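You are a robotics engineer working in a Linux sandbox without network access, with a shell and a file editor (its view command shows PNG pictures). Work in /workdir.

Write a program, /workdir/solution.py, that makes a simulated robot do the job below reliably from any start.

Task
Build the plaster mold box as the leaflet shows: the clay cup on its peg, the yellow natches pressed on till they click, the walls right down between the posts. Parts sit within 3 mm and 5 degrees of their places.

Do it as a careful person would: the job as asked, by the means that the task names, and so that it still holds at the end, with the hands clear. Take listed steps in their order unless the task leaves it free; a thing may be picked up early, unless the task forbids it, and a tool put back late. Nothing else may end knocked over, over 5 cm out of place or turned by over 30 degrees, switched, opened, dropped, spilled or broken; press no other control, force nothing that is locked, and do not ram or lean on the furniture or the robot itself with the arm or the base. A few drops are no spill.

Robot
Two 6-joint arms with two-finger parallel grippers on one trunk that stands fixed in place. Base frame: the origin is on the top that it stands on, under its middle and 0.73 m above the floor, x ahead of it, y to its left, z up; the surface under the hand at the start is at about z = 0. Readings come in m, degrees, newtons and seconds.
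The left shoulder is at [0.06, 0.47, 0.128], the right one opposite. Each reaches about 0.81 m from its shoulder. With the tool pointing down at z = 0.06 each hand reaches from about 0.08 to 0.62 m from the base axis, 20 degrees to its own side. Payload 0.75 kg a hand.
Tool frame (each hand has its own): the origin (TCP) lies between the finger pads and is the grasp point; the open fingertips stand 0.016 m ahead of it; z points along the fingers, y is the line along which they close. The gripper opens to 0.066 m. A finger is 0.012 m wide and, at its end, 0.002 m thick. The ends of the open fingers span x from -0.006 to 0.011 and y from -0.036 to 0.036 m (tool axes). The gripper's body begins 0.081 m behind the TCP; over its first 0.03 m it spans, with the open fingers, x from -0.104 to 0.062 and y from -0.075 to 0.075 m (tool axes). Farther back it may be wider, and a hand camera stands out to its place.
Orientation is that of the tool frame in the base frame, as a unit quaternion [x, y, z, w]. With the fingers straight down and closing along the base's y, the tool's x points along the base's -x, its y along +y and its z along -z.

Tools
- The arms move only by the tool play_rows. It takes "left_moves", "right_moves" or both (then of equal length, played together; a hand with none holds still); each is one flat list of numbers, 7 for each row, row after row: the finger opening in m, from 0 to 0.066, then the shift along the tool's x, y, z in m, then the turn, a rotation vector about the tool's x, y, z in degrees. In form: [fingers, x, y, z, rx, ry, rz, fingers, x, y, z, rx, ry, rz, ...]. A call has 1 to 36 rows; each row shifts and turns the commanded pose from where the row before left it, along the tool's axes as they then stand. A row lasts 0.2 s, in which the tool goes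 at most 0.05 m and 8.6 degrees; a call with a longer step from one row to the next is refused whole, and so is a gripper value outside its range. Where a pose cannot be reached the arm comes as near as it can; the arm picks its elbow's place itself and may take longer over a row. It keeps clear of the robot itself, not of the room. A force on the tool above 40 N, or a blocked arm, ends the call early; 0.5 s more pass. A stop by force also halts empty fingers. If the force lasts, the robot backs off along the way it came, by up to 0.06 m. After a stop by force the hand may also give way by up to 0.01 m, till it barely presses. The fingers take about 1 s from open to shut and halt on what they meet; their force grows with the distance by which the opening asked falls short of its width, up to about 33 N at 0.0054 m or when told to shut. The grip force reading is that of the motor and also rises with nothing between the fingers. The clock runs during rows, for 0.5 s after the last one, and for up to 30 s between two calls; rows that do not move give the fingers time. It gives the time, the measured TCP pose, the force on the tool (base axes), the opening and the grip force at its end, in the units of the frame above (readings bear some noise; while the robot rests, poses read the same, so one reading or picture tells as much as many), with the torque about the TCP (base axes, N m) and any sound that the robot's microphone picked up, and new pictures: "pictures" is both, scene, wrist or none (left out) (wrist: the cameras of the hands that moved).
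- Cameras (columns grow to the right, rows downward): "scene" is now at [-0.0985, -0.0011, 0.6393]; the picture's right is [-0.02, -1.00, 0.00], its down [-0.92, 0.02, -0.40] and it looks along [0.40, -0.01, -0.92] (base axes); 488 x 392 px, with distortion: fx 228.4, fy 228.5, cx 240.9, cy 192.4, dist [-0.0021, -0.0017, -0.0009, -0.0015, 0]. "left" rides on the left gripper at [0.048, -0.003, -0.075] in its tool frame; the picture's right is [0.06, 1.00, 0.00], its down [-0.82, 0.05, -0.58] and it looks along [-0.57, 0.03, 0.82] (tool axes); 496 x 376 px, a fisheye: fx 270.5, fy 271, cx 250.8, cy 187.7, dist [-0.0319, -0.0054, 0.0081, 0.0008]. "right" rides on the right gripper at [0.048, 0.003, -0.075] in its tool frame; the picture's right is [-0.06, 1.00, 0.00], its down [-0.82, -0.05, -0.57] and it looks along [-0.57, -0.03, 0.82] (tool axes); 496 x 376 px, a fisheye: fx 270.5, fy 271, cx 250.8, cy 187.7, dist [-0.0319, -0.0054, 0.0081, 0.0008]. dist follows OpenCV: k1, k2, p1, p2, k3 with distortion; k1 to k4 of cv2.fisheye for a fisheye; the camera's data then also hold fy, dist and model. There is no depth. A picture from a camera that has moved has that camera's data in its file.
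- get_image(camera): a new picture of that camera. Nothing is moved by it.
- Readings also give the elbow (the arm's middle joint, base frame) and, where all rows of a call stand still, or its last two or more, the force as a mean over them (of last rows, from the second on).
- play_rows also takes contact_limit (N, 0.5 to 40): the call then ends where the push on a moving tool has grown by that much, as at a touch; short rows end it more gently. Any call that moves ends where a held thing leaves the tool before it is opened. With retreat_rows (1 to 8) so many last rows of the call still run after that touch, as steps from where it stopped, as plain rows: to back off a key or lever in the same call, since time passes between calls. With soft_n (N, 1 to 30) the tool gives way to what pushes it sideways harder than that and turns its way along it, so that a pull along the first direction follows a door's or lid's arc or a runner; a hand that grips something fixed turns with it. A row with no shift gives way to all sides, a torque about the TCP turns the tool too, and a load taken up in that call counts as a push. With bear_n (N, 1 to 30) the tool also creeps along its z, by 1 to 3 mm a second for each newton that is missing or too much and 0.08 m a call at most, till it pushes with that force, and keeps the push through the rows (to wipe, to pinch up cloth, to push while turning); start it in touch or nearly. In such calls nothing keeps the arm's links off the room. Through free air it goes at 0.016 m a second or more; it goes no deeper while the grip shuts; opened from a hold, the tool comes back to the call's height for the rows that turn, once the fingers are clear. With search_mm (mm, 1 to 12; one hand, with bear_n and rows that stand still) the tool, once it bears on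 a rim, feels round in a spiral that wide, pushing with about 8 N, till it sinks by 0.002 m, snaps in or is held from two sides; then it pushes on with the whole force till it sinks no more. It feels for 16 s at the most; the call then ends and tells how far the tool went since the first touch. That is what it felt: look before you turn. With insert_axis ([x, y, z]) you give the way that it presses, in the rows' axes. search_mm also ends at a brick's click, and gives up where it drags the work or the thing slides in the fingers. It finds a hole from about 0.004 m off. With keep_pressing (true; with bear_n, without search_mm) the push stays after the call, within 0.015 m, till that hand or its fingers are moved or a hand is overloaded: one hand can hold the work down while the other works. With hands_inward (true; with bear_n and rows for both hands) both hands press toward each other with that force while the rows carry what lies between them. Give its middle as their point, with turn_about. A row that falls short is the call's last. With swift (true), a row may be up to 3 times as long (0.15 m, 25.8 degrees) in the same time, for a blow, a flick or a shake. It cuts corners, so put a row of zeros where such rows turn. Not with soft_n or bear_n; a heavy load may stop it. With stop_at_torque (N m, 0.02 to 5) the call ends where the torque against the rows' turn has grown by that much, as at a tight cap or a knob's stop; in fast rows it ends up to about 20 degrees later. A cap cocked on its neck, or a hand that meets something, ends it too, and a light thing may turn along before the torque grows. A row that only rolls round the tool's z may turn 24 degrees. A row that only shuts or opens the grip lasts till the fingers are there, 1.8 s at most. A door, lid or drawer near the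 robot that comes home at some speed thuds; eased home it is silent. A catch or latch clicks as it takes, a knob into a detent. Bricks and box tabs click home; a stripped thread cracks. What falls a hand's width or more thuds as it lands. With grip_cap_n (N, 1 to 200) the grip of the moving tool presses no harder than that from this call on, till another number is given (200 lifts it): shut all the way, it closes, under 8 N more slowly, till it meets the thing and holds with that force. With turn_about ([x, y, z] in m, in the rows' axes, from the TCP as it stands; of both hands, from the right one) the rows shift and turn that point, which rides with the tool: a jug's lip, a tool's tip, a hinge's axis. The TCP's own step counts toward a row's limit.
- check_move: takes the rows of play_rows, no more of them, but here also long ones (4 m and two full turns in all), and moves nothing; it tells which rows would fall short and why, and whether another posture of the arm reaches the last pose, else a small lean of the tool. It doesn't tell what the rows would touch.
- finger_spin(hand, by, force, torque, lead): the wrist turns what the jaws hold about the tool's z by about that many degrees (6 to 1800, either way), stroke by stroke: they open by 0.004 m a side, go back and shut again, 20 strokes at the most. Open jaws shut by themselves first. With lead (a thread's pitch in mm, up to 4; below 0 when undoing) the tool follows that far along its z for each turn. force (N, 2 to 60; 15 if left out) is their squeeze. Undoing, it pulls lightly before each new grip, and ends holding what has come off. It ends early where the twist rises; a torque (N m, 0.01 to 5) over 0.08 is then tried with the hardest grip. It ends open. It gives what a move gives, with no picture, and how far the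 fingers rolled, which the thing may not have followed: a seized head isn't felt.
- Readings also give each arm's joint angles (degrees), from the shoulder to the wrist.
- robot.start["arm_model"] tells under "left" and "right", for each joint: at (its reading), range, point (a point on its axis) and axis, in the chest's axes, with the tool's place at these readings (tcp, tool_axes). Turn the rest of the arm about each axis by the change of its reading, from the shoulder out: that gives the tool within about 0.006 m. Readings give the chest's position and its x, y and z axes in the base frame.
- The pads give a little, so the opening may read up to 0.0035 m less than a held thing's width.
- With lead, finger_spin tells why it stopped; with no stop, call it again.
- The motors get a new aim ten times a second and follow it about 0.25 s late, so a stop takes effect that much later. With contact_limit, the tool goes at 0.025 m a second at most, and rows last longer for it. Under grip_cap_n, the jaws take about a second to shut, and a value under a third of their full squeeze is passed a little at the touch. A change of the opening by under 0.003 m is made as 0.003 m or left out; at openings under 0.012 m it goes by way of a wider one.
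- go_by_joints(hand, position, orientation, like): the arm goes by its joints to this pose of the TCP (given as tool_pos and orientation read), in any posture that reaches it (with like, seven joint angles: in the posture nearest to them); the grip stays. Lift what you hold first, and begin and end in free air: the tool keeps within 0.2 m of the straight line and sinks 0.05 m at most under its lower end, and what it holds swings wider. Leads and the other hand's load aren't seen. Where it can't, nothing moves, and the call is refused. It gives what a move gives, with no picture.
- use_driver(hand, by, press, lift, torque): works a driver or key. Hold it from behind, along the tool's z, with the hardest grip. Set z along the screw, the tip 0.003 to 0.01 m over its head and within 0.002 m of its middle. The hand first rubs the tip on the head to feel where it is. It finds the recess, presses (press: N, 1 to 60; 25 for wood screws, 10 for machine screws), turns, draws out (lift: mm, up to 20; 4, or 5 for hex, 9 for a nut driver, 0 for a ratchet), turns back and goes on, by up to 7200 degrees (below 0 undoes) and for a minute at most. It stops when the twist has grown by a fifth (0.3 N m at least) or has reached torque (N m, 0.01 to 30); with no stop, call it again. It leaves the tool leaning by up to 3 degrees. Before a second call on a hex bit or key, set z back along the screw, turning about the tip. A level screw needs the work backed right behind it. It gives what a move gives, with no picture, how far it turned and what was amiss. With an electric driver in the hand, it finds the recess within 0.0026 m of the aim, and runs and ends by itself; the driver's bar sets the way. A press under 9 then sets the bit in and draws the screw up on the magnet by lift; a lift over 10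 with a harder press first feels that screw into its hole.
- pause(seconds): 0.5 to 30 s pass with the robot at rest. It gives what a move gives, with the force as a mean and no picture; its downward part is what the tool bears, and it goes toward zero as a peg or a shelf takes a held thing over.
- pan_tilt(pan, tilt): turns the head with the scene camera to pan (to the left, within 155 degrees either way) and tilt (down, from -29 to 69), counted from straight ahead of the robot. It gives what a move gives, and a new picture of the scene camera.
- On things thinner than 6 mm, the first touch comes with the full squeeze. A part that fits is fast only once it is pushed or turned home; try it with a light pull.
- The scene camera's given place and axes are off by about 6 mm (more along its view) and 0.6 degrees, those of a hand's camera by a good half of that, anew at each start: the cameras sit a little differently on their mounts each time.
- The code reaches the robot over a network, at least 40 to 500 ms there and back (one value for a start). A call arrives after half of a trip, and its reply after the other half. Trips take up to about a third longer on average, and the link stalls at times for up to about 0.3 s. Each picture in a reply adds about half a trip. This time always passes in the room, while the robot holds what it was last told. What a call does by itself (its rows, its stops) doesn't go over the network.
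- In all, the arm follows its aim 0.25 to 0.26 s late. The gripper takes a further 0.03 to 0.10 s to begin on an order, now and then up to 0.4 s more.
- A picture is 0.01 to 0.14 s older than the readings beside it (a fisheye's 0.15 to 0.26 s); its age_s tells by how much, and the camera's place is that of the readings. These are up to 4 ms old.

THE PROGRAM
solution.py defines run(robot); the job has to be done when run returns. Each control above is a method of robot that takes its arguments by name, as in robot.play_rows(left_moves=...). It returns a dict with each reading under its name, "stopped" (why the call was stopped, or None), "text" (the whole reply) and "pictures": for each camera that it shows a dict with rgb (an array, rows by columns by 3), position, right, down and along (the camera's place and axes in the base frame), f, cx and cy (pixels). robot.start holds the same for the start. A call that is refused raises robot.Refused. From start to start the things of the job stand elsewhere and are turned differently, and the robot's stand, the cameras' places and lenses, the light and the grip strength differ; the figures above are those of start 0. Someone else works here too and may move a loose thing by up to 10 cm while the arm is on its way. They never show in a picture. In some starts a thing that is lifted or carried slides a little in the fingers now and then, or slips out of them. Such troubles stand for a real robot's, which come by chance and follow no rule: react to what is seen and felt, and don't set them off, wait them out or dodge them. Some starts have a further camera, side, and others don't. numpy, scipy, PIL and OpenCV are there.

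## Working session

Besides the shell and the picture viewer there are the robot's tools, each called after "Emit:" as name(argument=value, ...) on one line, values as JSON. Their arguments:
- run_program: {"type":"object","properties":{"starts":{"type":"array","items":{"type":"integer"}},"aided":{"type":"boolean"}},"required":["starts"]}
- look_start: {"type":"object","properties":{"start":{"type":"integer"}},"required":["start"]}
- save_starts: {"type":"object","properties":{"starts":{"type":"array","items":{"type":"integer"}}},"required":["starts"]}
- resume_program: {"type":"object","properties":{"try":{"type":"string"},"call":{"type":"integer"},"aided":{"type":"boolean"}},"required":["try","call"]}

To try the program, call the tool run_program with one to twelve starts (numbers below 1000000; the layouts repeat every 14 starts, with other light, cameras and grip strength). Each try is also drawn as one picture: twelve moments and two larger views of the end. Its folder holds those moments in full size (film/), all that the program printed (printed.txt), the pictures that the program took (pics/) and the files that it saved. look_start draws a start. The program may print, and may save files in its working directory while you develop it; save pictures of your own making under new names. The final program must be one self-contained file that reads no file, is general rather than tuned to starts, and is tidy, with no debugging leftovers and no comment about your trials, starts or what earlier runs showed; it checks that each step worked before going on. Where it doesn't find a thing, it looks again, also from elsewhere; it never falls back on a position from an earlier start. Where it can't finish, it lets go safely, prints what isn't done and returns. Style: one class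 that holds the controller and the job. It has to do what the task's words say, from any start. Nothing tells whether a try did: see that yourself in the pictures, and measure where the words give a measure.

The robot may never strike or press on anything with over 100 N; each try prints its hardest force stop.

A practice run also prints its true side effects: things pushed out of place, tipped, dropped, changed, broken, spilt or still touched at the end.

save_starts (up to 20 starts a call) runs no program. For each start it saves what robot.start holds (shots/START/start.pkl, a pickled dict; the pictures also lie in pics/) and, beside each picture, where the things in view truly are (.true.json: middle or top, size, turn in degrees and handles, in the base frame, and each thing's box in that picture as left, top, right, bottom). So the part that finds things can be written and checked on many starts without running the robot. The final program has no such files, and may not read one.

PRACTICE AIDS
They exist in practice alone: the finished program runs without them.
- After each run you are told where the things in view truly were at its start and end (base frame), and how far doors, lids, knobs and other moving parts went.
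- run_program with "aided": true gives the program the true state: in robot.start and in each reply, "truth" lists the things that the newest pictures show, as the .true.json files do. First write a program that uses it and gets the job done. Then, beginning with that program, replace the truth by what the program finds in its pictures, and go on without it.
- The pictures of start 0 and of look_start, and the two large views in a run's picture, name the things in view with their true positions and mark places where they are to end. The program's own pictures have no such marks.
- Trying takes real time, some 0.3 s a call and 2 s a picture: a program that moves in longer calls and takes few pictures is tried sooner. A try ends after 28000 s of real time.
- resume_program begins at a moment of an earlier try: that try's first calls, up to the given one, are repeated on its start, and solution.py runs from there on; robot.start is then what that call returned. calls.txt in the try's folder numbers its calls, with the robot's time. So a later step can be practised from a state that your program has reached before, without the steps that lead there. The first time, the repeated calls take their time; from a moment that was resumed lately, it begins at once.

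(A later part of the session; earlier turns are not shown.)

```bash
cd /workdir && ls && cat mk.sh && wc -l src/*.py && cat src/a_head.py
```

```text
__pycache__
cache.py
e1.py
e2.py
e3.py
e4.py
e5.py
e6.py
e7.py
fits.pkl
he.pkl
kin0.py
lib.py
mk.sh
mont.py
off.py
pics
plot.py
runs
shots
solution.py
src
src_016
start0
t1.py
t10.py
t10b.py
t11.py
t12.py
t13.py
t14.py
t15.py
t16.py
t17.py
t18.py
t19.py
t2.py
t20.py
t21.py
t22.py
t23.py
t24.py
t25.py
t26.py
t27.py
t3.py
t4.py
t5.py
t6.py
t7.py
t8.py
t9.py
v
vis0.py
xlib.py
#!/bin/bash
# mk.sh [dev script [state_N.pkl]]: builds solution.py (and lib.py for offline use)
cat src/[a-c]_*.py $(ls src/[d-y]_*.py 2>/dev/null) > lib.py
if [ -n "$1" ]; then
  cat lib.py src/dev.py "$1" > solution.py
  python3 - "$2" >> solution.py <<'P'
import sys,base64,zlib,re
f=sys.argv[1]
print('BASE =',int(re.findall(r'state_(\d+)',f)[0]) if f else 0)
print('STATE =',repr(base64.b64encode(zlib.compress(open(f,'rb').read())).decode()) if f else None)
P
else cat lib.py src/z_*.py > solution.py; fi
python3 -m py_compile solution.py
  188 src/a_head.py
  223 src/b_kin.py
  210 src/c_see.py
  148 src/d_parts.py
   41 src/dev.py
  140 src/e_plan.py
  269 src/f_job.py
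 1219 total
"""Builds the plaster mold box: clay cup, three natches, four corner posts, four walls."""
from types import SimpleNamespace

import cv2
import numpy as np
from scipy.optimize import least_squares
from scipy.spatial.transform import Rotation

# Sizes of the kit, in metres.
BOARD_HALF, BOARD_TOP = 0.100, 0.028
SOCKET_AT, SOCKET_HALF, SOCKET_DEPTH = 0.070, 0.0124, 0.018
POST_HALF, POST_LENGTH, SLOT_HALF, CORE_HALF = 0.012, 0.098, 0.0037, 0.006
PEG_HEIGHT, STUD_HEIGHT = 0.012, 0.004
WALL_HALF, WALL_THICK, WALL_HEIGHT, RACK_FLOOR, RACK_TOP = 0.0635, 0.006, 0.076, 0.012, 0.024

# The robot.
JOINTS = [0, 1, 3, 4, 5, 6]
STIFFNESS = np.array([43.0, 265.0, 227.0, 10.4, 37.0, 10.4])
OPEN = 0.066
PAD = np.array([0.004, 0.0, 0.012])
CARRY = 0.125
UP = np.array([0.0, 0.0, 1.0])
AROUND = np.array([(np.cos(a), np.sin(a)) for a in np.linspace(0, 2 * np.pi, 60, endpoint=False)])
# Straight silhouette edges of a finger: (x, distance outward from the pad, z) at both ends.
FINGER_EDGES = np.array([[[8.76, 3.14, 13.26], [14.75, 15.66, -15.9]],
                         [[-3.62, 0.62, 9.29], [-17.16, 4.49, -29.76]]]) * 1e-3
# Spread of an arm's unknowns: base pose, joint offsets, camera mount, sag under gravity.
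CALIBRATION_SPREAD = np.r_[[0.001] * 3, 0.004, 0.004, 0.02, 0.015, 0.015, 0.06, 0.03, 0.06,
                           [0.005] * 3, [0.005] * 3, 0.001, 0.002, 0.015, 0.015]


class Trouble(Exception):
    """A step did not work out."""


def pose(rotation=np.eye(3), position=(0, 0, 0)):
    out = np.eye(4)
    out[:3, :3], out[:3, 3] = rotation, position
    return out


def shift(x=0.0, y=0.0, z=0.0):
    return pose(position=(x, y, z))


def turn(vector):
    """Rotation matrices of rotation vectors."""
    vector = np.asarray(vector, float)
    angle = np.linalg.norm(vector, axis=-1)[..., None, None] + 1e-12
    cross = np.cross(np.eye(3), vector[..., None, :]) / angle
    return np.eye(3) + np.sin(angle) * cross + (1 - np.cos(angle)) * cross @ cross


def standing(x, y, z=0.0, yaw=0.0):
    return pose(turn(UP * yaw), (x, y, z))


def pointing(position, yaw, pitch=0.0):
    """A tool pose: fingers down, camera facing `yaw`, fingers swung forward by `pitch`."""
    return pose(turn(UP * yaw) @ turn([0, np.pi - pitch, 0]), position)


def exp(x):
    return pose(turn(x[3:6]), x[:3])


def log(T):
    return np.concatenate([T[..., :3, 3], Rotation.from_matrix(T[..., :3, :3]).as_rotvec()], -1)


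def inv(T):
    return np.linalg.inv(T)


def apply(T, points):
    return np.asarray(points) @ T[:3, :3].T + T[:3, 3]


def unit(v):
    return v / (np.linalg.norm(v, axis=-1, keepdims=True) + 1e-12)


def yaw_of(T):
    return np.arctan2(T[1, 0], T[0, 0])


def wrap(angle, period=2 * np.pi):
    return (angle + period / 2) % period - period / 2


def sample(image, pixels, outside=0.0):
    grid = pixels.reshape(-1, pixels.shape[-2], 2).astype(np.float32)
    values = cv2.remap(image, grid[..., 0], grid[..., 1], cv2.INTER_LINEAR, borderValue=outside)
    return values.reshape(pixels.shape[:-1] + image.shape[2:])


def strokes(segments, spacing, margin, least=2):
    """Points along line segments, with the direction of the segment at each."""
    points, tangents = [], []
    for a, b in np.asarray(segments, float):
        length = np.linalg.norm(b - a)
        along = np.linspace(margin, length - margin, max(least, round(length / spacing)))
        points.append(a + along[:, None] * (b - a) / length)
        tangents.append(np.tile((b - a) / length, (len(along), 1)))
    return np.vstack(points), np.vstack(tangents)


def ring(corners, z):
    """The sides of a level polygon as segments."""
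    points = np.c_[corners, np.full(len(corners), z)]
    return np.stack([points, np.roll(points, -1, 0)], 1)


def rectangle(half_x, half_y, x=0.0, y=0.0):
    return np.array([(1, 1), (-1, 1), (-1, -1), (1, -1)]) * (half_x, half_y) + (x, y)


def block(place, half, rounding=0.0):
    return SimpleNamespace(place=place, half=np.array(half), rounding=rounding)


def cloud(low, high, spacing):
    """A grid of points that fills a box given in mm."""
    axes = [np.linspace(a, b, int(np.ceil((b - a) / spacing)) + 1) for a, b in zip(low, high)]
    return np.stack(np.meshgrid(*axes), -1).reshape(-1, 3) * 1e-3


def drum(radius, low, high, x=0.0, y=0.0):
    return block(shift(x, y, (low + high) / 2), (radius, radius, (high - low) / 2), radius)


def lathed(profile, colour, **more):
    """A round kind of part: its (radius, height) profile in mm and the colour mix that it stands out in."""
    angles = np.linspace(0, 2 * np.pi, 48, endpoint=False)
    points = np.vstack([np.c_[r * np.cos(angles), r * np.sin(angles), 0 * angles + z] for r, z in profile]) * 1e-3
    radius, height = points[:, 0].max(), points[:, 2].max()
    return SimpleNamespace(points=points, colour=np.float32(colour), height=height, symmetry=0, floor=0.0, aside=0.0,
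                           body=[drum(radius, 0, 0.68 * height), drum(0.85 * radius, 0, height)],
                           half=(radius, radius), pitches=(0, -12, 12, -24, 24), **more)


def extruded(outline, height, solids, spacing, least, **more):
    """A kind of part with straight edges; `solids` are the (half x, half y, x, y) of the bars that make it."""
    low, high = ring(outline, 0), ring(outline, height)
    outer = np.abs(outline).max(1) > CORE_HALF
    points, tangents = map(np.vstack, zip(strokes(np.r_[low, high], spacing, 0.0015, least),
                                          strokes(np.stack([low[outer, 0], high[outer, 0]], 1), 0.008, 0.004)))
    return SimpleNamespace(points=points, tangents=tangents, colour=None, height=height, outline=outline,
                           solids=[block(shift(x, y, height / 2), (a, b, height / 2)) for a, b, x, y in solids],
                           body=[block(shift(z=height / 2), (*outline.max(0), height / 2))], half=outline.max(0), **more)


# The hand in its tool frame: slide, camera, bracket and wrist; and one finger, counted outward from its pad.
HAND = np.vstack([cloud((-18, -75, -92), (18, 75, -70), 12), cloud((20, -12, -88), (62, 12, -70), 12),
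                  cloud((-110, -25, -132), (-36, 25, -90), 15), cloud((-35, -35, -215), (35, 35, -92), 24)])
FINGER = np.vstack([cloud((-2 - 23 * k, 0, z), (10 + 18 * k, 2 + 26 * k, z), 12)
                    for z in range(17, -70, -7) for k in [min((17 - z) / 56, 1)]])
# The robot's own mast and arm bases.
FIXTURES = [drum(0.047, 0, 0.05), drum(0.036, 0, 0.1), block(shift(-0.02, 0, 0.3), (0.034, 0.014, 0.3)),
            *[drum(radius, 0, top, 0.06, y) for y in (0.47, -0.47) for radius, top in ((0.105, 0.02), (0.07, 0.15))]]

# The parts, with their origins in the middle of the foot. `grips` are the heights at which the pads may take one,
# `aside` is how far off its middle, and `pitches` are the leans of the hand in degrees.
SLOTTED_SIDE = np.array([(POST_HALF, -SLOT_HALF), (CORE_HALF, -SLOT_HALF), (CORE_HALF, SLOT_HALF),
                         (POST_HALF, SLOT_HALF), (POST_HALF, POST_HALF)])
BAR_HALF, BAR_AT = (POST_HALF - SLOT_HALF) / 2, (POST_HALF + SLOT_HALF) / 2
CUP = lathed([(26.7, 0), (27, 10), (26.2, 20), (25.1, 28), (24.1, 35), (22.6, 40), (17.2, 50), (14.3, 53.5)], (1, -1, 0),
             name="cup", opening=OPEN, grips=(0.022,))
NATCH = lathed([(10.8, 0)] + [(11.2 * np.cos(a), 10.5 + 9.5 * np.sin(a)) for a in np.linspace(0, np.pi / 2, 8)],
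               (0.5, 0.5, -1), name="natch", opening=0.036, grips=(0.009,))
POST = extruded(np.vstack([SLOTTED_SIDE @ turn(UP * k * np.pi / 2)[:2, :2].T for k in range(4)]), POST_LENGTH,
                [(CORE_HALF, CORE_HALF, 0, 0)] + [(BAR_HALF, BAR_HALF, x, y) for x, y in rectangle(BAR_AT, BAR_AT)],
                0.003, 2, name="post", symmetry=4, floor=0.0, opening=0.038, grips=(0.05, 0.063, 0.076), aside=0.0,
                pitches=(10, 20, 0, -10))
WALL = extruded(rectangle(WALL_HALF, WALL_THICK / 2), WALL_HEIGHT, [(WALL_HALF, WALL_THICK / 2, 0, 0)],
                0.005, 5, name="wall", symmetry=2, floor=RACK_FLOOR, opening=0.02, grips=(0.036,), aside=0.02,
                pitches=(0, 10, -10))


class MoldBoxJob:
    """Controller and job. All positions are in the base frame, as the hand cameras see them."""

    def __init__(self, robot):
        self.robot = robot
        self.left, self.right = self.make_arm("left", 1), self.make_arm("right", -1)
        self.board, self.leaflet = None, []
        self.loose, self.goals = [], []
```

```bash
cd /workdir && cat src/b_kin.py
```

```text
    # ---------------------------------------------------------------- kinematics

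    def make_arm(self, name, side):
        start = self.robot.start
        model, chest = start["arm_model"][name], np.array(start["chest position"])
        tool_axes = Rotation.from_matrix(np.array(model["tool_axes"]).T).as_matrix()
        arm = SimpleNamespace(
            name=name, side=side, q0=np.radians(model["at"])[JOINTS],
            points=np.array(model["point"])[JOINTS] + chest, axes=unit(np.array(model["axis"])[JOINTS]),
            limits=np.radians(model["range"])[JOINTS], tool0=pose(tool_axes, model["tcp"] + chest),
            calibration=np.zeros(len(CALIBRATION_SPREAD)), views=[], bias=np.zeros(6), opening=OPEN,
            pushing=None, lead=np.zeros(6), held=None, hold=None, heard="", surveyed=False)
        self.read(arm, start)
        picture = start["pictures"][name]
        axes = Rotation.from_matrix(np.c_[picture["right"], picture["down"], picture["along"]]).as_matrix()
        arm.mount = inv(arm.tool0) @ pose(axes, picture["position"])
        arm.aim, arm.anchored = arm.q + self.sag(arm, arm.q), False
        return arm

    @staticmethod
    def chain(arm, q):
        """Tool pose as the motors would read it, and each joint's axis and place."""
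        turns = turn(arm.axes * (q - arm.q0)[..., None])
        link = np.broadcast_to(np.eye(4), turns.shape[:-2] + (4, 4)).copy()
        link[..., :3, :3] = turns
        link[..., :3, 3] = arm.points - (turns @ arm.points[..., None])[..., 0]
        for j in range(1, 6):
            link[..., j, :, :] = link[..., j - 1, :, :] @ link[..., j, :, :]
        axes = (link[..., :3, :3] @ arm.axes[..., None])[..., 0]
        points = (link[..., :3, :3] @ arm.points[..., None])[..., 0] + link[..., :3, 3]
        return link[..., 5, :, :] @ arm.tool0, axes, points

    def jacobian(self, arm, q):
        tool, axes, points = self.chain(arm, q)
        return np.c_[np.cross(axes, tool[:3, 3] - points), axes].T

    def gravity(self, arm, q):
        """Rough torque of the arm's own weight about each joint."""
        tool, axes, points = self.chain(arm, q)
        weights = [(1, 8.0, (points[..., 1, :] + points[..., 2, :]) / 2),
                   (3, 8.0, 0.25 * points[..., 2, :] + 0.75 * points[..., 4, :]),
                   (4, 9.0, tool[..., :3, 3] - 0.11 * tool[..., :3, 2])]
        torque = np.zeros(q.shape)
        for last, weight, centre in weights:
            about = (axes * np.cross(centre[..., None, :] - points, -weight * UP)).sum(-1)
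            torque[..., :last + 1] += about[..., :last + 1]
        return torque

    def tool(self, arm, q=None, calibration=None):
        """Where the tool truly is at the motor readings q."""
        q = arm.q if q is None else q
        c = arm.calibration if calibration is None else calibration
        bent = q + np.r_[0, c[6:11]] + np.r_[0, c[17:21], 0] * self.gravity(arm, q)
        base = shift(*arm.points[0])
        return base @ exp(c[:6]) @ inv(base) @ self.chain(arm, bent)[0]

    @staticmethod
    def lens(arm, calibration=None):
        """The camera's pose in the tool frame."""
        return arm.mount @ exp((arm.calibration if calibration is None else calibration)[11:17])

    def solve(self, arm, target, q=None):
        """Motor readings that put the tool at the target, or None where it is out of easy reach."""
        if q is None:
            wrist = apply(target, (0, 0, -0.2)) - arm.points[1]
            home = self.chain(arm, arm.q0)[2][4] - arm.points[1]
            swing = wrap(np.arctan2(wrist[1], wrist[0]) - np.arctan2(home[1], home[0]))
            q = np.array([arm.q0[0] + swing * arm.axes[0, 2], 0.0, 1.6, 0.0, 1.5, 0.0])
            roll = log(inv(self.chain(arm, q)[0]) @ target)[5]
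            q[5] = roll * np.sign(arm.axes[5] @ arm.tool0[:3, 2])
        for _ in range(40):
            now = self.tool(arm, q)
            error = np.r_[target[:3, 3] - now[:3, 3], log(target @ inv(now))[3:]]
            if np.abs(error).max() < 1e-5:
                within = (q > arm.limits[:, 0] + 0.05) & (q < arm.limits[:, 1] - 0.05)
                return q if within.all() and q[2] > 0.45 else None
            jacobian = self.jacobian(arm, q)
            step = np.linalg.solve(jacobian.T @ jacobian + 1e-5 * np.eye(6), jacobian.T @ error)
            q = q + step * min(1.0, 0.4 / np.abs(step).max())
        return None

    # ---------------------------------------------------------------- motion

    def read(self, arm, reply):
        """Takes the arm's state from a reply; the tool pose refines the coarse joint readings."""
        q = np.radians(reply[arm.name + "_joint angles"])[JOINTS]
        seen = pose(Rotation.from_quat(reply[arm.name + "_orientation"]).as_matrix(), reply[arm.name + "_tool_pos"])
        tool = self.chain(arm, q)[0]
        error = np.r_[seen[:3, 3] - tool[:3, 3], log(seen @ inv(tool))[3:]]
        weight = np.repeat([10.0, 1.7], 3)
        system = np.r_[self.jacobian(arm, q) * weight[:, None], np.eye(6)]
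        arm.q = q + np.linalg.lstsq(system, np.r_[error * weight, np.zeros(6)], rcond=None)[0]
        arm.width, arm.reply = reply[arm.name + "_width"], reply
        arm.heard += "".join(line for line in reply["text"].splitlines() if line.startswith("heard"))

    def sag(self, arm, q):
        """How far each joint's aim must lie from where it is to rest."""
        return np.radians([0, -0.135, -0.11, 0, 0, 0]) * self.gravity(arm, q) + arm.bias

    def friction(self, arm, q):
        """How far each joint trails its aim while it moves."""
        return np.radians([0.15, 0.2, 0.42, 0.2, 0.2, 0.15]
                          + np.array([0, 0.07, 0, 0, 0, 0]) * np.abs(self.gravity(arm, q)))

    def play(self, arm, aims, **options):
        """Plays one row for each joint aim, split up where a step is too long."""
        steps, last = [], arm.aim
        for aim in aims:
            step = log(inv(self.chain(arm, last)[0]) @ self.chain(arm, aim)[0])
            count = int(max(np.linalg.norm(step[:3]) / 0.04, np.linalg.norm(step[3:]) / 0.13)) + 1
            steps += [last + (aim - last) * (k + 1) / count for k in range(count)]
            last = aim
        pictures = options.pop("pictures", "none")
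        for first in range(0, len(steps), 36):
            tools = self.chain(arm, np.array([arm.aim] + steps[first:first + 36]))[0]
            rows = log(inv(tools[:-1]) @ tools[1:])
            rows = np.c_[np.full(len(rows), arm.opening), rows[:, :3], np.degrees(rows[:, 3:])]
            reply = self.robot.play_rows(**{arm.name + "_moves": rows.ravel().tolist()}, **options,
                                         pictures=pictures if first + 36 >= len(steps) else "none")
            self.read(arm, reply)
            arm.aim = steps[first:first + 36][-1]
            if reply["stopped"] or "out of reach" in reply["text"]:
                arm.aim, arm.anchored = arm.q + self.sag(arm, arm.q), False
                return False
        return True

    def anchor(self, arm):
        """Gives the arm an absolute aim at the place where it stands, in free air."""
        arm.bias = np.zeros(6)
        aim = arm.q + self.sag(arm, arm.q)
        tool = self.chain(arm, aim)[0]
        reply = self.robot.go_by_joints(
            hand=arm.name, position=tool[:3, 3].tolist(),
            orientation=Rotation.from_matrix(tool[:3, :3]).as_quat().tolist(),
            like=np.degrees(np.insert(aim, 2, 0.0)).tolist())
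        self.read(arm, reply)
        arm.aim, arm.anchored = aim, True

    def follow(self, arm, path, learn=True, **options):
        """Goes through joint positions, leading each joint by its friction, and comes to rest."""
        path, arm.pushing, arm.lead = np.array([arm.q] + list(path)), None, np.zeros(6)
        steps = np.diff(path, axis=0)
        lead = np.tanh(steps / (np.radians(0.06) / len(steps)))
        aims = path[1:] + self.sag(arm, path[1:]) + lead * self.friction(arm, path[1:])
        rest = path[-1] + self.sag(arm, path[-1])
        if not self.play(arm, [*aims, aims[-1], aims[-1], rest], **options):
            return False
        if learn:
            arm.bias += 0.3 * np.clip(path[-1] - arm.q, -0.02, 0.02)
        return True

    def line(self, arm, target, step=0.012, start=None):
        """Joint positions along the straight line to the target."""
        q = arm.q if start is None else start
        begin = self.tool(arm, q)
        way = np.r_[target[:3, 3] - begin[:3, 3], log(target @ inv(begin))[3:]]
        count = int(max(np.linalg.norm(way[:3]) / step, np.linalg.norm(way[3:]) / 0.08)) + 1
        path = []
        for k in np.arange(1, count + 1) / count:
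            q = self.solve(arm, pose(turn(k * way[3:]) @ begin[:3, :3], begin[:3, 3] + k * way[:3]), q)
            if q is None:
                raise Trouble(f"the {arm.name} arm cannot reach its goal")
            path.append(q)
        return path

    def move(self, arm, target, step=0.012, **options):
        if not self.follow(arm, self.line(arm, target, step), **options):
            raise Trouble(f"the {arm.name} arm was stopped on its way")

    def swing(self, arm, target):
        """Joint positions to the target by way of the free lane between the mast and the leaflet."""
        goal = self.solve(arm, target)
        if goal is None:
            raise Trouble(f"the {arm.name} arm cannot reach its goal")
        ends = self.tool(arm)[:3, 3], target[:3, 3]
        route = np.array([ends[0], *ends, ends[1]])
        if np.linalg.norm(ends[1] - ends[0]) > 0.1:
            route[1:3, 0], route[1:3, 2] = np.clip(route[1:3, 0], 0.13, 0.26), route[:, 2].max()
        way = np.r_[0, np.cumsum(np.linalg.norm(np.diff(route, axis=0), axis=1) + 1e-6)]
        count = int(max(np.abs(goal - arm.q).max() / 0.09, way[-1] / 0.025)) + 3
        path = []
        for k in (1 - np.cos(np.pi * np.arange(1, count + 1) / count)) / 4 + np.arange(1, count + 1) / count / 2:
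            q = arm.q + k * (goal - arm.q)
            position = [np.interp(k * way[-1], way, route[:, axis]) for axis in range(3)]
            path.append(self.solve(arm, pose(self.tool(arm, q)[:3, :3], position), q))
        return [q for q in path if q is not None]

    def travel(self, arm, target, **options):
        if not self.follow(arm, self.swing(arm, target), **options):
            raise Trouble(f"the {arm.name} arm was stopped on its way")

    def settle(self, arm, target, tolerance, point=(0, 0, 0), tries=5):
        """Corrects the arm till a point of the tool is where the target has it."""
        for _ in range(tries):
            miss = apply(target, point) - apply(self.tool(arm), point)
            if np.linalg.norm(miss * (1, 1, 0.5)) < tolerance:
                return True
            self.move(arm, target)
        return False

    def push(self, arm, stages, point, **options):
        """Goes through (tool pose, force, rows) stages, bearing with each force at a point of the tool."""
        aims, (q, force) = [], arm.pushing or (arm.q, np.zeros(3))
        for target, next_force, count in stages:
            goal = self.solve(arm, target, q)
            if goal is None:
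                raise Trouble(f"the {arm.name} arm cannot reach its goal")
            moving = np.tanh((goal - q) / np.radians(0.06))
            arm.lead = np.where(np.abs(goal - q) > 1e-4, moving, arm.lead)
            for k in np.arange(1, count + 1) / count:
                now = q + k * (goal - q)
                place = apply(self.tool(arm, now), point)
                lever = [apply(self.tool(arm, now + 1e-4 * joint), point) - place for joint in np.eye(6)]
                torque = np.array(lever) / 1e-4 @ (force + k * (next_force - force))
                aims.append(now + self.sag(arm, now) + arm.lead * self.friction(arm, now) + torque / STIFFNESS)
            q, force = goal, np.asarray(next_force, float)
        arm.pushing = q, force
        return self.play(arm, aims + aims[-1:], **options)

    def fingers(self, arm, opening, **options):
        arm.opening = opening
        self.play(arm, [arm.aim] * 3, **options)
```

```bash
cd /workdir && cat src/c_see.py
```

```text
    # ---------------------------------------------------------------- pictures

    def view(self, arm):
        """The hand camera's picture at the arm's present place."""
        if arm.name not in arm.reply["pictures"]:
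            self.play(arm, [arm.aim], pictures="wrist")
        return self.develop(arm, arm.reply["pictures"][arm.name])

    def develop(self, arm, picture):
        image = picture["rgb"].astype(np.float32)
        view = SimpleNamespace(
            arm=arm, image=image, q=arm.q, width=arm.width, camera=self.tool(arm) @ self.lens(arm),
            focal=np.array([picture["f"], picture["fy"]]), centre=np.array([picture["cx"], picture["cy"]]),
            distortion=np.array(picture["dist"]), blue=image[..., 2] - image[..., 0])
        view.tint = -200 * view.blue / (image[..., 0] + image[..., 2] + 20)
        view.layers = np.dstack([image, view.tint])
        soft = cv2.GaussianBlur(image, (0, 0), 1)
        dark = ((soft.max(2) < 78) & (soft[..., 2] - soft[..., 0] < 14)).astype(np.uint8)
        dark = cv2.morphologyEx(dark, cv2.MORPH_OPEN, np.ones((5, 5), np.uint8))
        labels = cv2.connectedComponents(dark)[1]
        at_border = np.unique(np.r_[labels[:, 0], labels[:, -1], labels[-1]])
        own = np.isin(labels, at_border[at_border > 0]).astype(np.uint8)
        view.free = 1 - cv2.dilate(own, np.ones((5, 5), np.uint8)).astype(np.float32)
        return view

    @staticmethod
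    def project(view, points, camera=None):
        seen = apply(inv(view.camera if camera is None else camera), points)
        radius = np.hypot(seen[..., 0], seen[..., 1]) + 1e-12
        angle = np.minimum(np.arctan2(radius, seen[..., 2]), 1.6)
        bent = angle * np.polyval(np.r_[view.distortion[::-1], 1], angle ** 2)
        return seen[..., :2] * (bent / radius)[..., None] * view.focal + view.centre

    @staticmethod
    def ground(view, pixels, z):
        """Where the rays through the pixels meet the level z."""
        flat = (np.asarray(pixels, float) - view.centre) / view.focal
        angle = bent = np.linalg.norm(flat, axis=-1, keepdims=True) + 1e-12
        for _ in range(6):
            angle = bent / np.polyval(np.r_[view.distortion[::-1], 1], angle ** 2)
        rays = np.concatenate([flat * np.sin(angle) / bent, np.cos(angle)], -1) @ view.camera[:3, :3].T
        return view.camera[:3, 3] + rays * (z - view.camera[2, 3]) / np.minimum(rays[..., 2:], -1e-3)

    def normals(self, view, points, tangents, camera=None):
        """Pixels of edge points, and their normals: outward for an outline that runs anticlockwise."""
        pixels = self.project(view, points, camera)
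        along = unit(self.project(view, points + 1e-4 * tangents, camera) - pixels)
        return pixels, np.c_[-along[:, 1], along[:, 0]]

    @staticmethod
    def edges(signal, pixels, normals, reach, either=False):
        """The nearest strong fall of the signal along each normal: its place, height and inner value."""
        steps = np.arange(-reach - 1.5, reach + 1.51, 0.5)
        profile = sample(signal, pixels[:, None] + steps[:, None] * normals[:, None])
        fall, steps = profile[:, :-4] - profile[:, 4:], steps[2:-2]
        if fall.ndim == 3:
            fall = np.linalg.norm(fall, axis=2)
        elif either:
            fall = np.abs(fall)
        peak = np.zeros(fall.shape, bool)
        peak[:, 1:-1] = (fall[:, 1:-1] >= fall[:, :-2]) & (fall[:, 1:-1] > fall[:, 2:])
        rows = np.arange(len(pixels))
        best = np.clip((peak * fall * np.exp(-0.5 * (steps / reach) ** 2)).argmax(1), 1, len(steps) - 2)
        before, height, after = fall[rows, best - 1], fall[rows, best], fall[rows, best + 1]
        offset = steps[best] + np.clip(0.25 * (before - after) / (before - 2 * height + after - 1e-6), -0.5, 0.5)
        return pixels + offset[:, None] * normals, height * peak[rows, best], profile[rows, best]

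    @staticmethod
    def in_sight(view, pixels, normals):
        return sample(view.free, np.stack([pixels - 2 * normals, pixels + 2 * normals], 1)).min(1) > 0.99

    # ---------------------------------------------------------------- board and calibration

    def spot_board(self, view):
        """Rough pose of the board from the blue square with its four dark sockets."""
        cell = 0.002
        blue = np.where(view.blue > 0.3 * view.image[..., 2] + 5, 1, -1).astype(np.float32) * view.free
        blue[view.image[..., 2] < 85] = -view.free[view.image[..., 2] < 85]
        x, y = np.abs(np.meshgrid(*[np.arange(-65, 66) * cell] * 2))
        template = np.where(np.maximum(x, y) < BOARD_HALF, 1, -1).astype(np.float32)
        template[(abs(x - SOCKET_AT) < SOCKET_HALF) & (abs(y - SOCKET_AT) < SOCKET_HALF)] = -6
        x, y = np.meshgrid(*[np.arange(-140, 141) * cell] * 2)
        best, found = 2500, None
        for yaw in np.radians(np.arange(-44, 46, 3)):
            frame = standing(0.18, 0, BOARD_TOP, yaw)
            plan = sample(blue, self.project(view, apply(frame, np.stack([x, y, 0 * x], -1))))
            score = cv2.matchTemplate(plan, template, cv2.TM_CCORR)
            row, column = np.unravel_index(score.argmax(), score.shape)
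            if score.max() > best:
                best, found = score.max(), frame @ shift((column - 75) * cell, (row - 75) * cell)
        return found

    def fit_board(self, view, board, reaches, spread, pivot, screens=()):
        """The board's pose from its rim and sockets, moved within the spread about the pivot frame.

        Also returns how sure that is, how many edge points fit and how many should be in sight."""
        sockets = [ring(rectangle(SOCKET_HALF, SOCKET_HALF, x, y)[::-1], 0) for x, y in rectangle(SOCKET_AT, SOCKET_AT)]
        points, tangents = map(np.vstack, zip(strokes(ring(rectangle(BOARD_HALF, BOARD_HALF), 0), 0.005, 0.003),
                                              strokes(np.vstack(sockets), 0.003, 0.0025)))
        shown = ~self.hidden(apply(board, points), view.camera[:3, 3], screens)
        points, tangents, x = points[shown], tangents[shown], np.zeros(6)

        def camera(x):
            return inv(board) @ pivot @ exp(x) @ inv(pivot) @ view.camera
        for reach in reaches:
            pixels, normals = self.normals(view, points, tangents, camera(x))
            found, height, inner = self.edges(view.blue, pixels, normals, reach)
            good = (height > 20) & (inner > 45) & self.in_sight(view, found, normals)

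            def misfit(x):
                return ((self.project(view, points[good], camera(x)) - found[good]) * normals[good]).sum(1)
            x, information, share = self.robust_fit(misfit, x, np.asarray(spread), max(reach / 6, 0.35))
        return SimpleNamespace(place=view.camera @ inv(camera(x)), information=information, fitting=share * good.sum(),
                               sight=self.in_sight(view, pixels, normals).sum())

    @staticmethod
    def robust_fit(misfit, x, spread, scale):
        """Least squares on pixel errors with outliers; x is drawn toward zero within its spread.

        Returns x, what the pixels tell about it (inverse covariance) and the share that fits."""
        for _ in range(4):
            error = misfit(x)
            slope = np.stack([misfit(x + 1e-5 * axis) - error for axis in np.eye(len(x))], 1) / 1e-5
            weighted = slope.T / (1 + (error / scale) ** 2) / (2 * scale) ** 2
            information = weighted @ slope
            x = x - np.linalg.solve(information + np.diag(spread ** -2.0), weighted @ error + x / spread ** 2)
        error = misfit(x)
        return x, information, np.mean(np.abs(error) < 2 * scale) if len(error) else 0.0

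    def fit_fingers(self, arm, views):
        """The camera's mount from the outlines of the fingers, and how sure that is."""
        x = np.zeros(6)
        for reach in (25, 15, 8, 4, 2):
            marks = []
            for view in views:
                right = (FINGER_EDGES + (0, view.width / 2, 0))
                right[1] = right[1, ::-1].copy()
                points, tangents = strokes(np.r_[right[:, ::-1], right * (1, -1, 1)], 0.003, 0.0)
                pixels, normals = self.normals(view, points, tangents, arm.mount @ exp(x))
                found, height, inner = self.edges(-np.minimum(view.image.max(2), 110 if reach > 4 else 255),
                                                  pixels, normals, reach)
                good = (height > 25) & (inner > -85) & (found[:, 0] > 20) & (found[:, 0] < view.image.shape[1] - 20)
                marks.append((view, points[good], found[good], normals[good]))

            def misfit(x):
                return np.concatenate([((self.project(view, points, arm.mount @ exp(x)) - found) * normals).sum(1)
                                       for view, points, found, normals in marks])
            x, information, share = self.robust_fit(misfit, x, CALIBRATION_SPREAD[11:17], max(reach / 5, 0.4))
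        return x, information * (share > 0.5)

    @staticmethod
    def whitening(information, floor):
        """Weights for an error with that inverse covariance, trusted no better than the floor."""
        covariance = np.linalg.inv(information + np.eye(6)) + np.diag(np.repeat(floor, 3) ** 2)
        return np.linalg.inv(np.linalg.cholesky(covariance))

    def calibrate(self, arms):
        """Fits the arms' errors and the board's place to all views of the board and the fingers."""
        count = len(CALIBRATION_SPREAD)
        data = [(np.array([view.q for view in arm.views]), inv(np.array([view.over_board for view in arm.views])),
                 np.array([self.whitening(view.information, (2e-4, 6e-4)) for view in arm.views])) for arm in arms]

        def misfit(x):
            errors, board = [], standing(x[0], x[1], BOARD_TOP, x[2])
            for arm, (q, seen, weights), c in zip(arms, data, x[3:].reshape(-1, count)):
                off = log(seen @ inv(board) @ self.tool(arm, q, c) @ self.lens(arm, c))
                off = (weights @ off[..., None])[..., 0]
                errors += [(off / (1 + (off ** 2).sum(1, keepdims=True) / 30) ** 0.25).ravel(), c / CALIBRATION_SPREAD,
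                           self.whitening(arm.fingers[1], (3e-4, 1e-3)) @ (c[11:17] - arm.fingers[0])]
            return np.concatenate(errors)
        start = np.concatenate([[*self.board[:2, 3], yaw_of(self.board)], *[arm.calibration for arm in arms]])
        result = least_squares(misfit, start, x_scale=0.01, max_nfev=25)
        self.board = standing(*result.x[:2], BOARD_TOP, result.x[2])
        for arm, c in zip(arms, result.x[3:].reshape(-1, count)):
            arm.calibration = c
            for view in arm.views:
                view.camera = self.tool(arm, view.q) @ self.lens(arm)
        return result

    def study_board(self, arm):
        """Looks at the board from several sides to learn the arm's true kinematics."""
        stops = [(0.0, 0.12, 0.21, -90, -12), (0.02, 0.06, 0.19, -50, -8), (0.0, 0.02, 0.14, -90, 0),
                 (0.01, -0.04, 0.15, -80, 14), (0.03, 0.03, 0.18, -150, -12), (-0.02, 0.02, 0.17, -5, -12),
                 (-0.03, 0.09, 0.14, -85, -22), (-0.02, 0.2, 0.19, -90, 8)]
        centre, views = np.array([0.175, 0.0]), []
        for x, y, z, yaw, pitch in stops:
            target = pointing((centre[0] + x, centre[1] + arm.side * y, z), np.radians(arm.side * yaw), np.radians(pitch))
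            if self.solve(arm, target) is None:
                continue
            self.travel(arm, target, pictures="wrist")
            view = self.view(arm)
            views.append(view)
            board = self.spot_board(view)
            if board is None:
                continue
            seen = self.fit_board(view, board, (12, 8, 5, 3, 2, 2), np.repeat([0.02, 0.1], 3), view.camera)
            view.over_board, view.information = inv(seen.place) @ view.camera, seen.information
            if seen.fitting > 70:
                arm.views.append(view)
                centre = board[:2, 3]
                self.board = board if self.board is None else self.board
        if len(arm.views) < 4:
            raise Trouble(f"the {arm.name} hand does not find the board")
        self.fingers(arm, 0.025, pictures="wrist")
        arm.fingers = self.fit_fingers(arm, views + [self.view(arm)])
        self.fingers(arm, OPEN)

    def park(self, arm):
        self.travel(arm, pointing((0.22, arm.side * 0.36, 0.24), np.radians(-40 * arm.side)))
```

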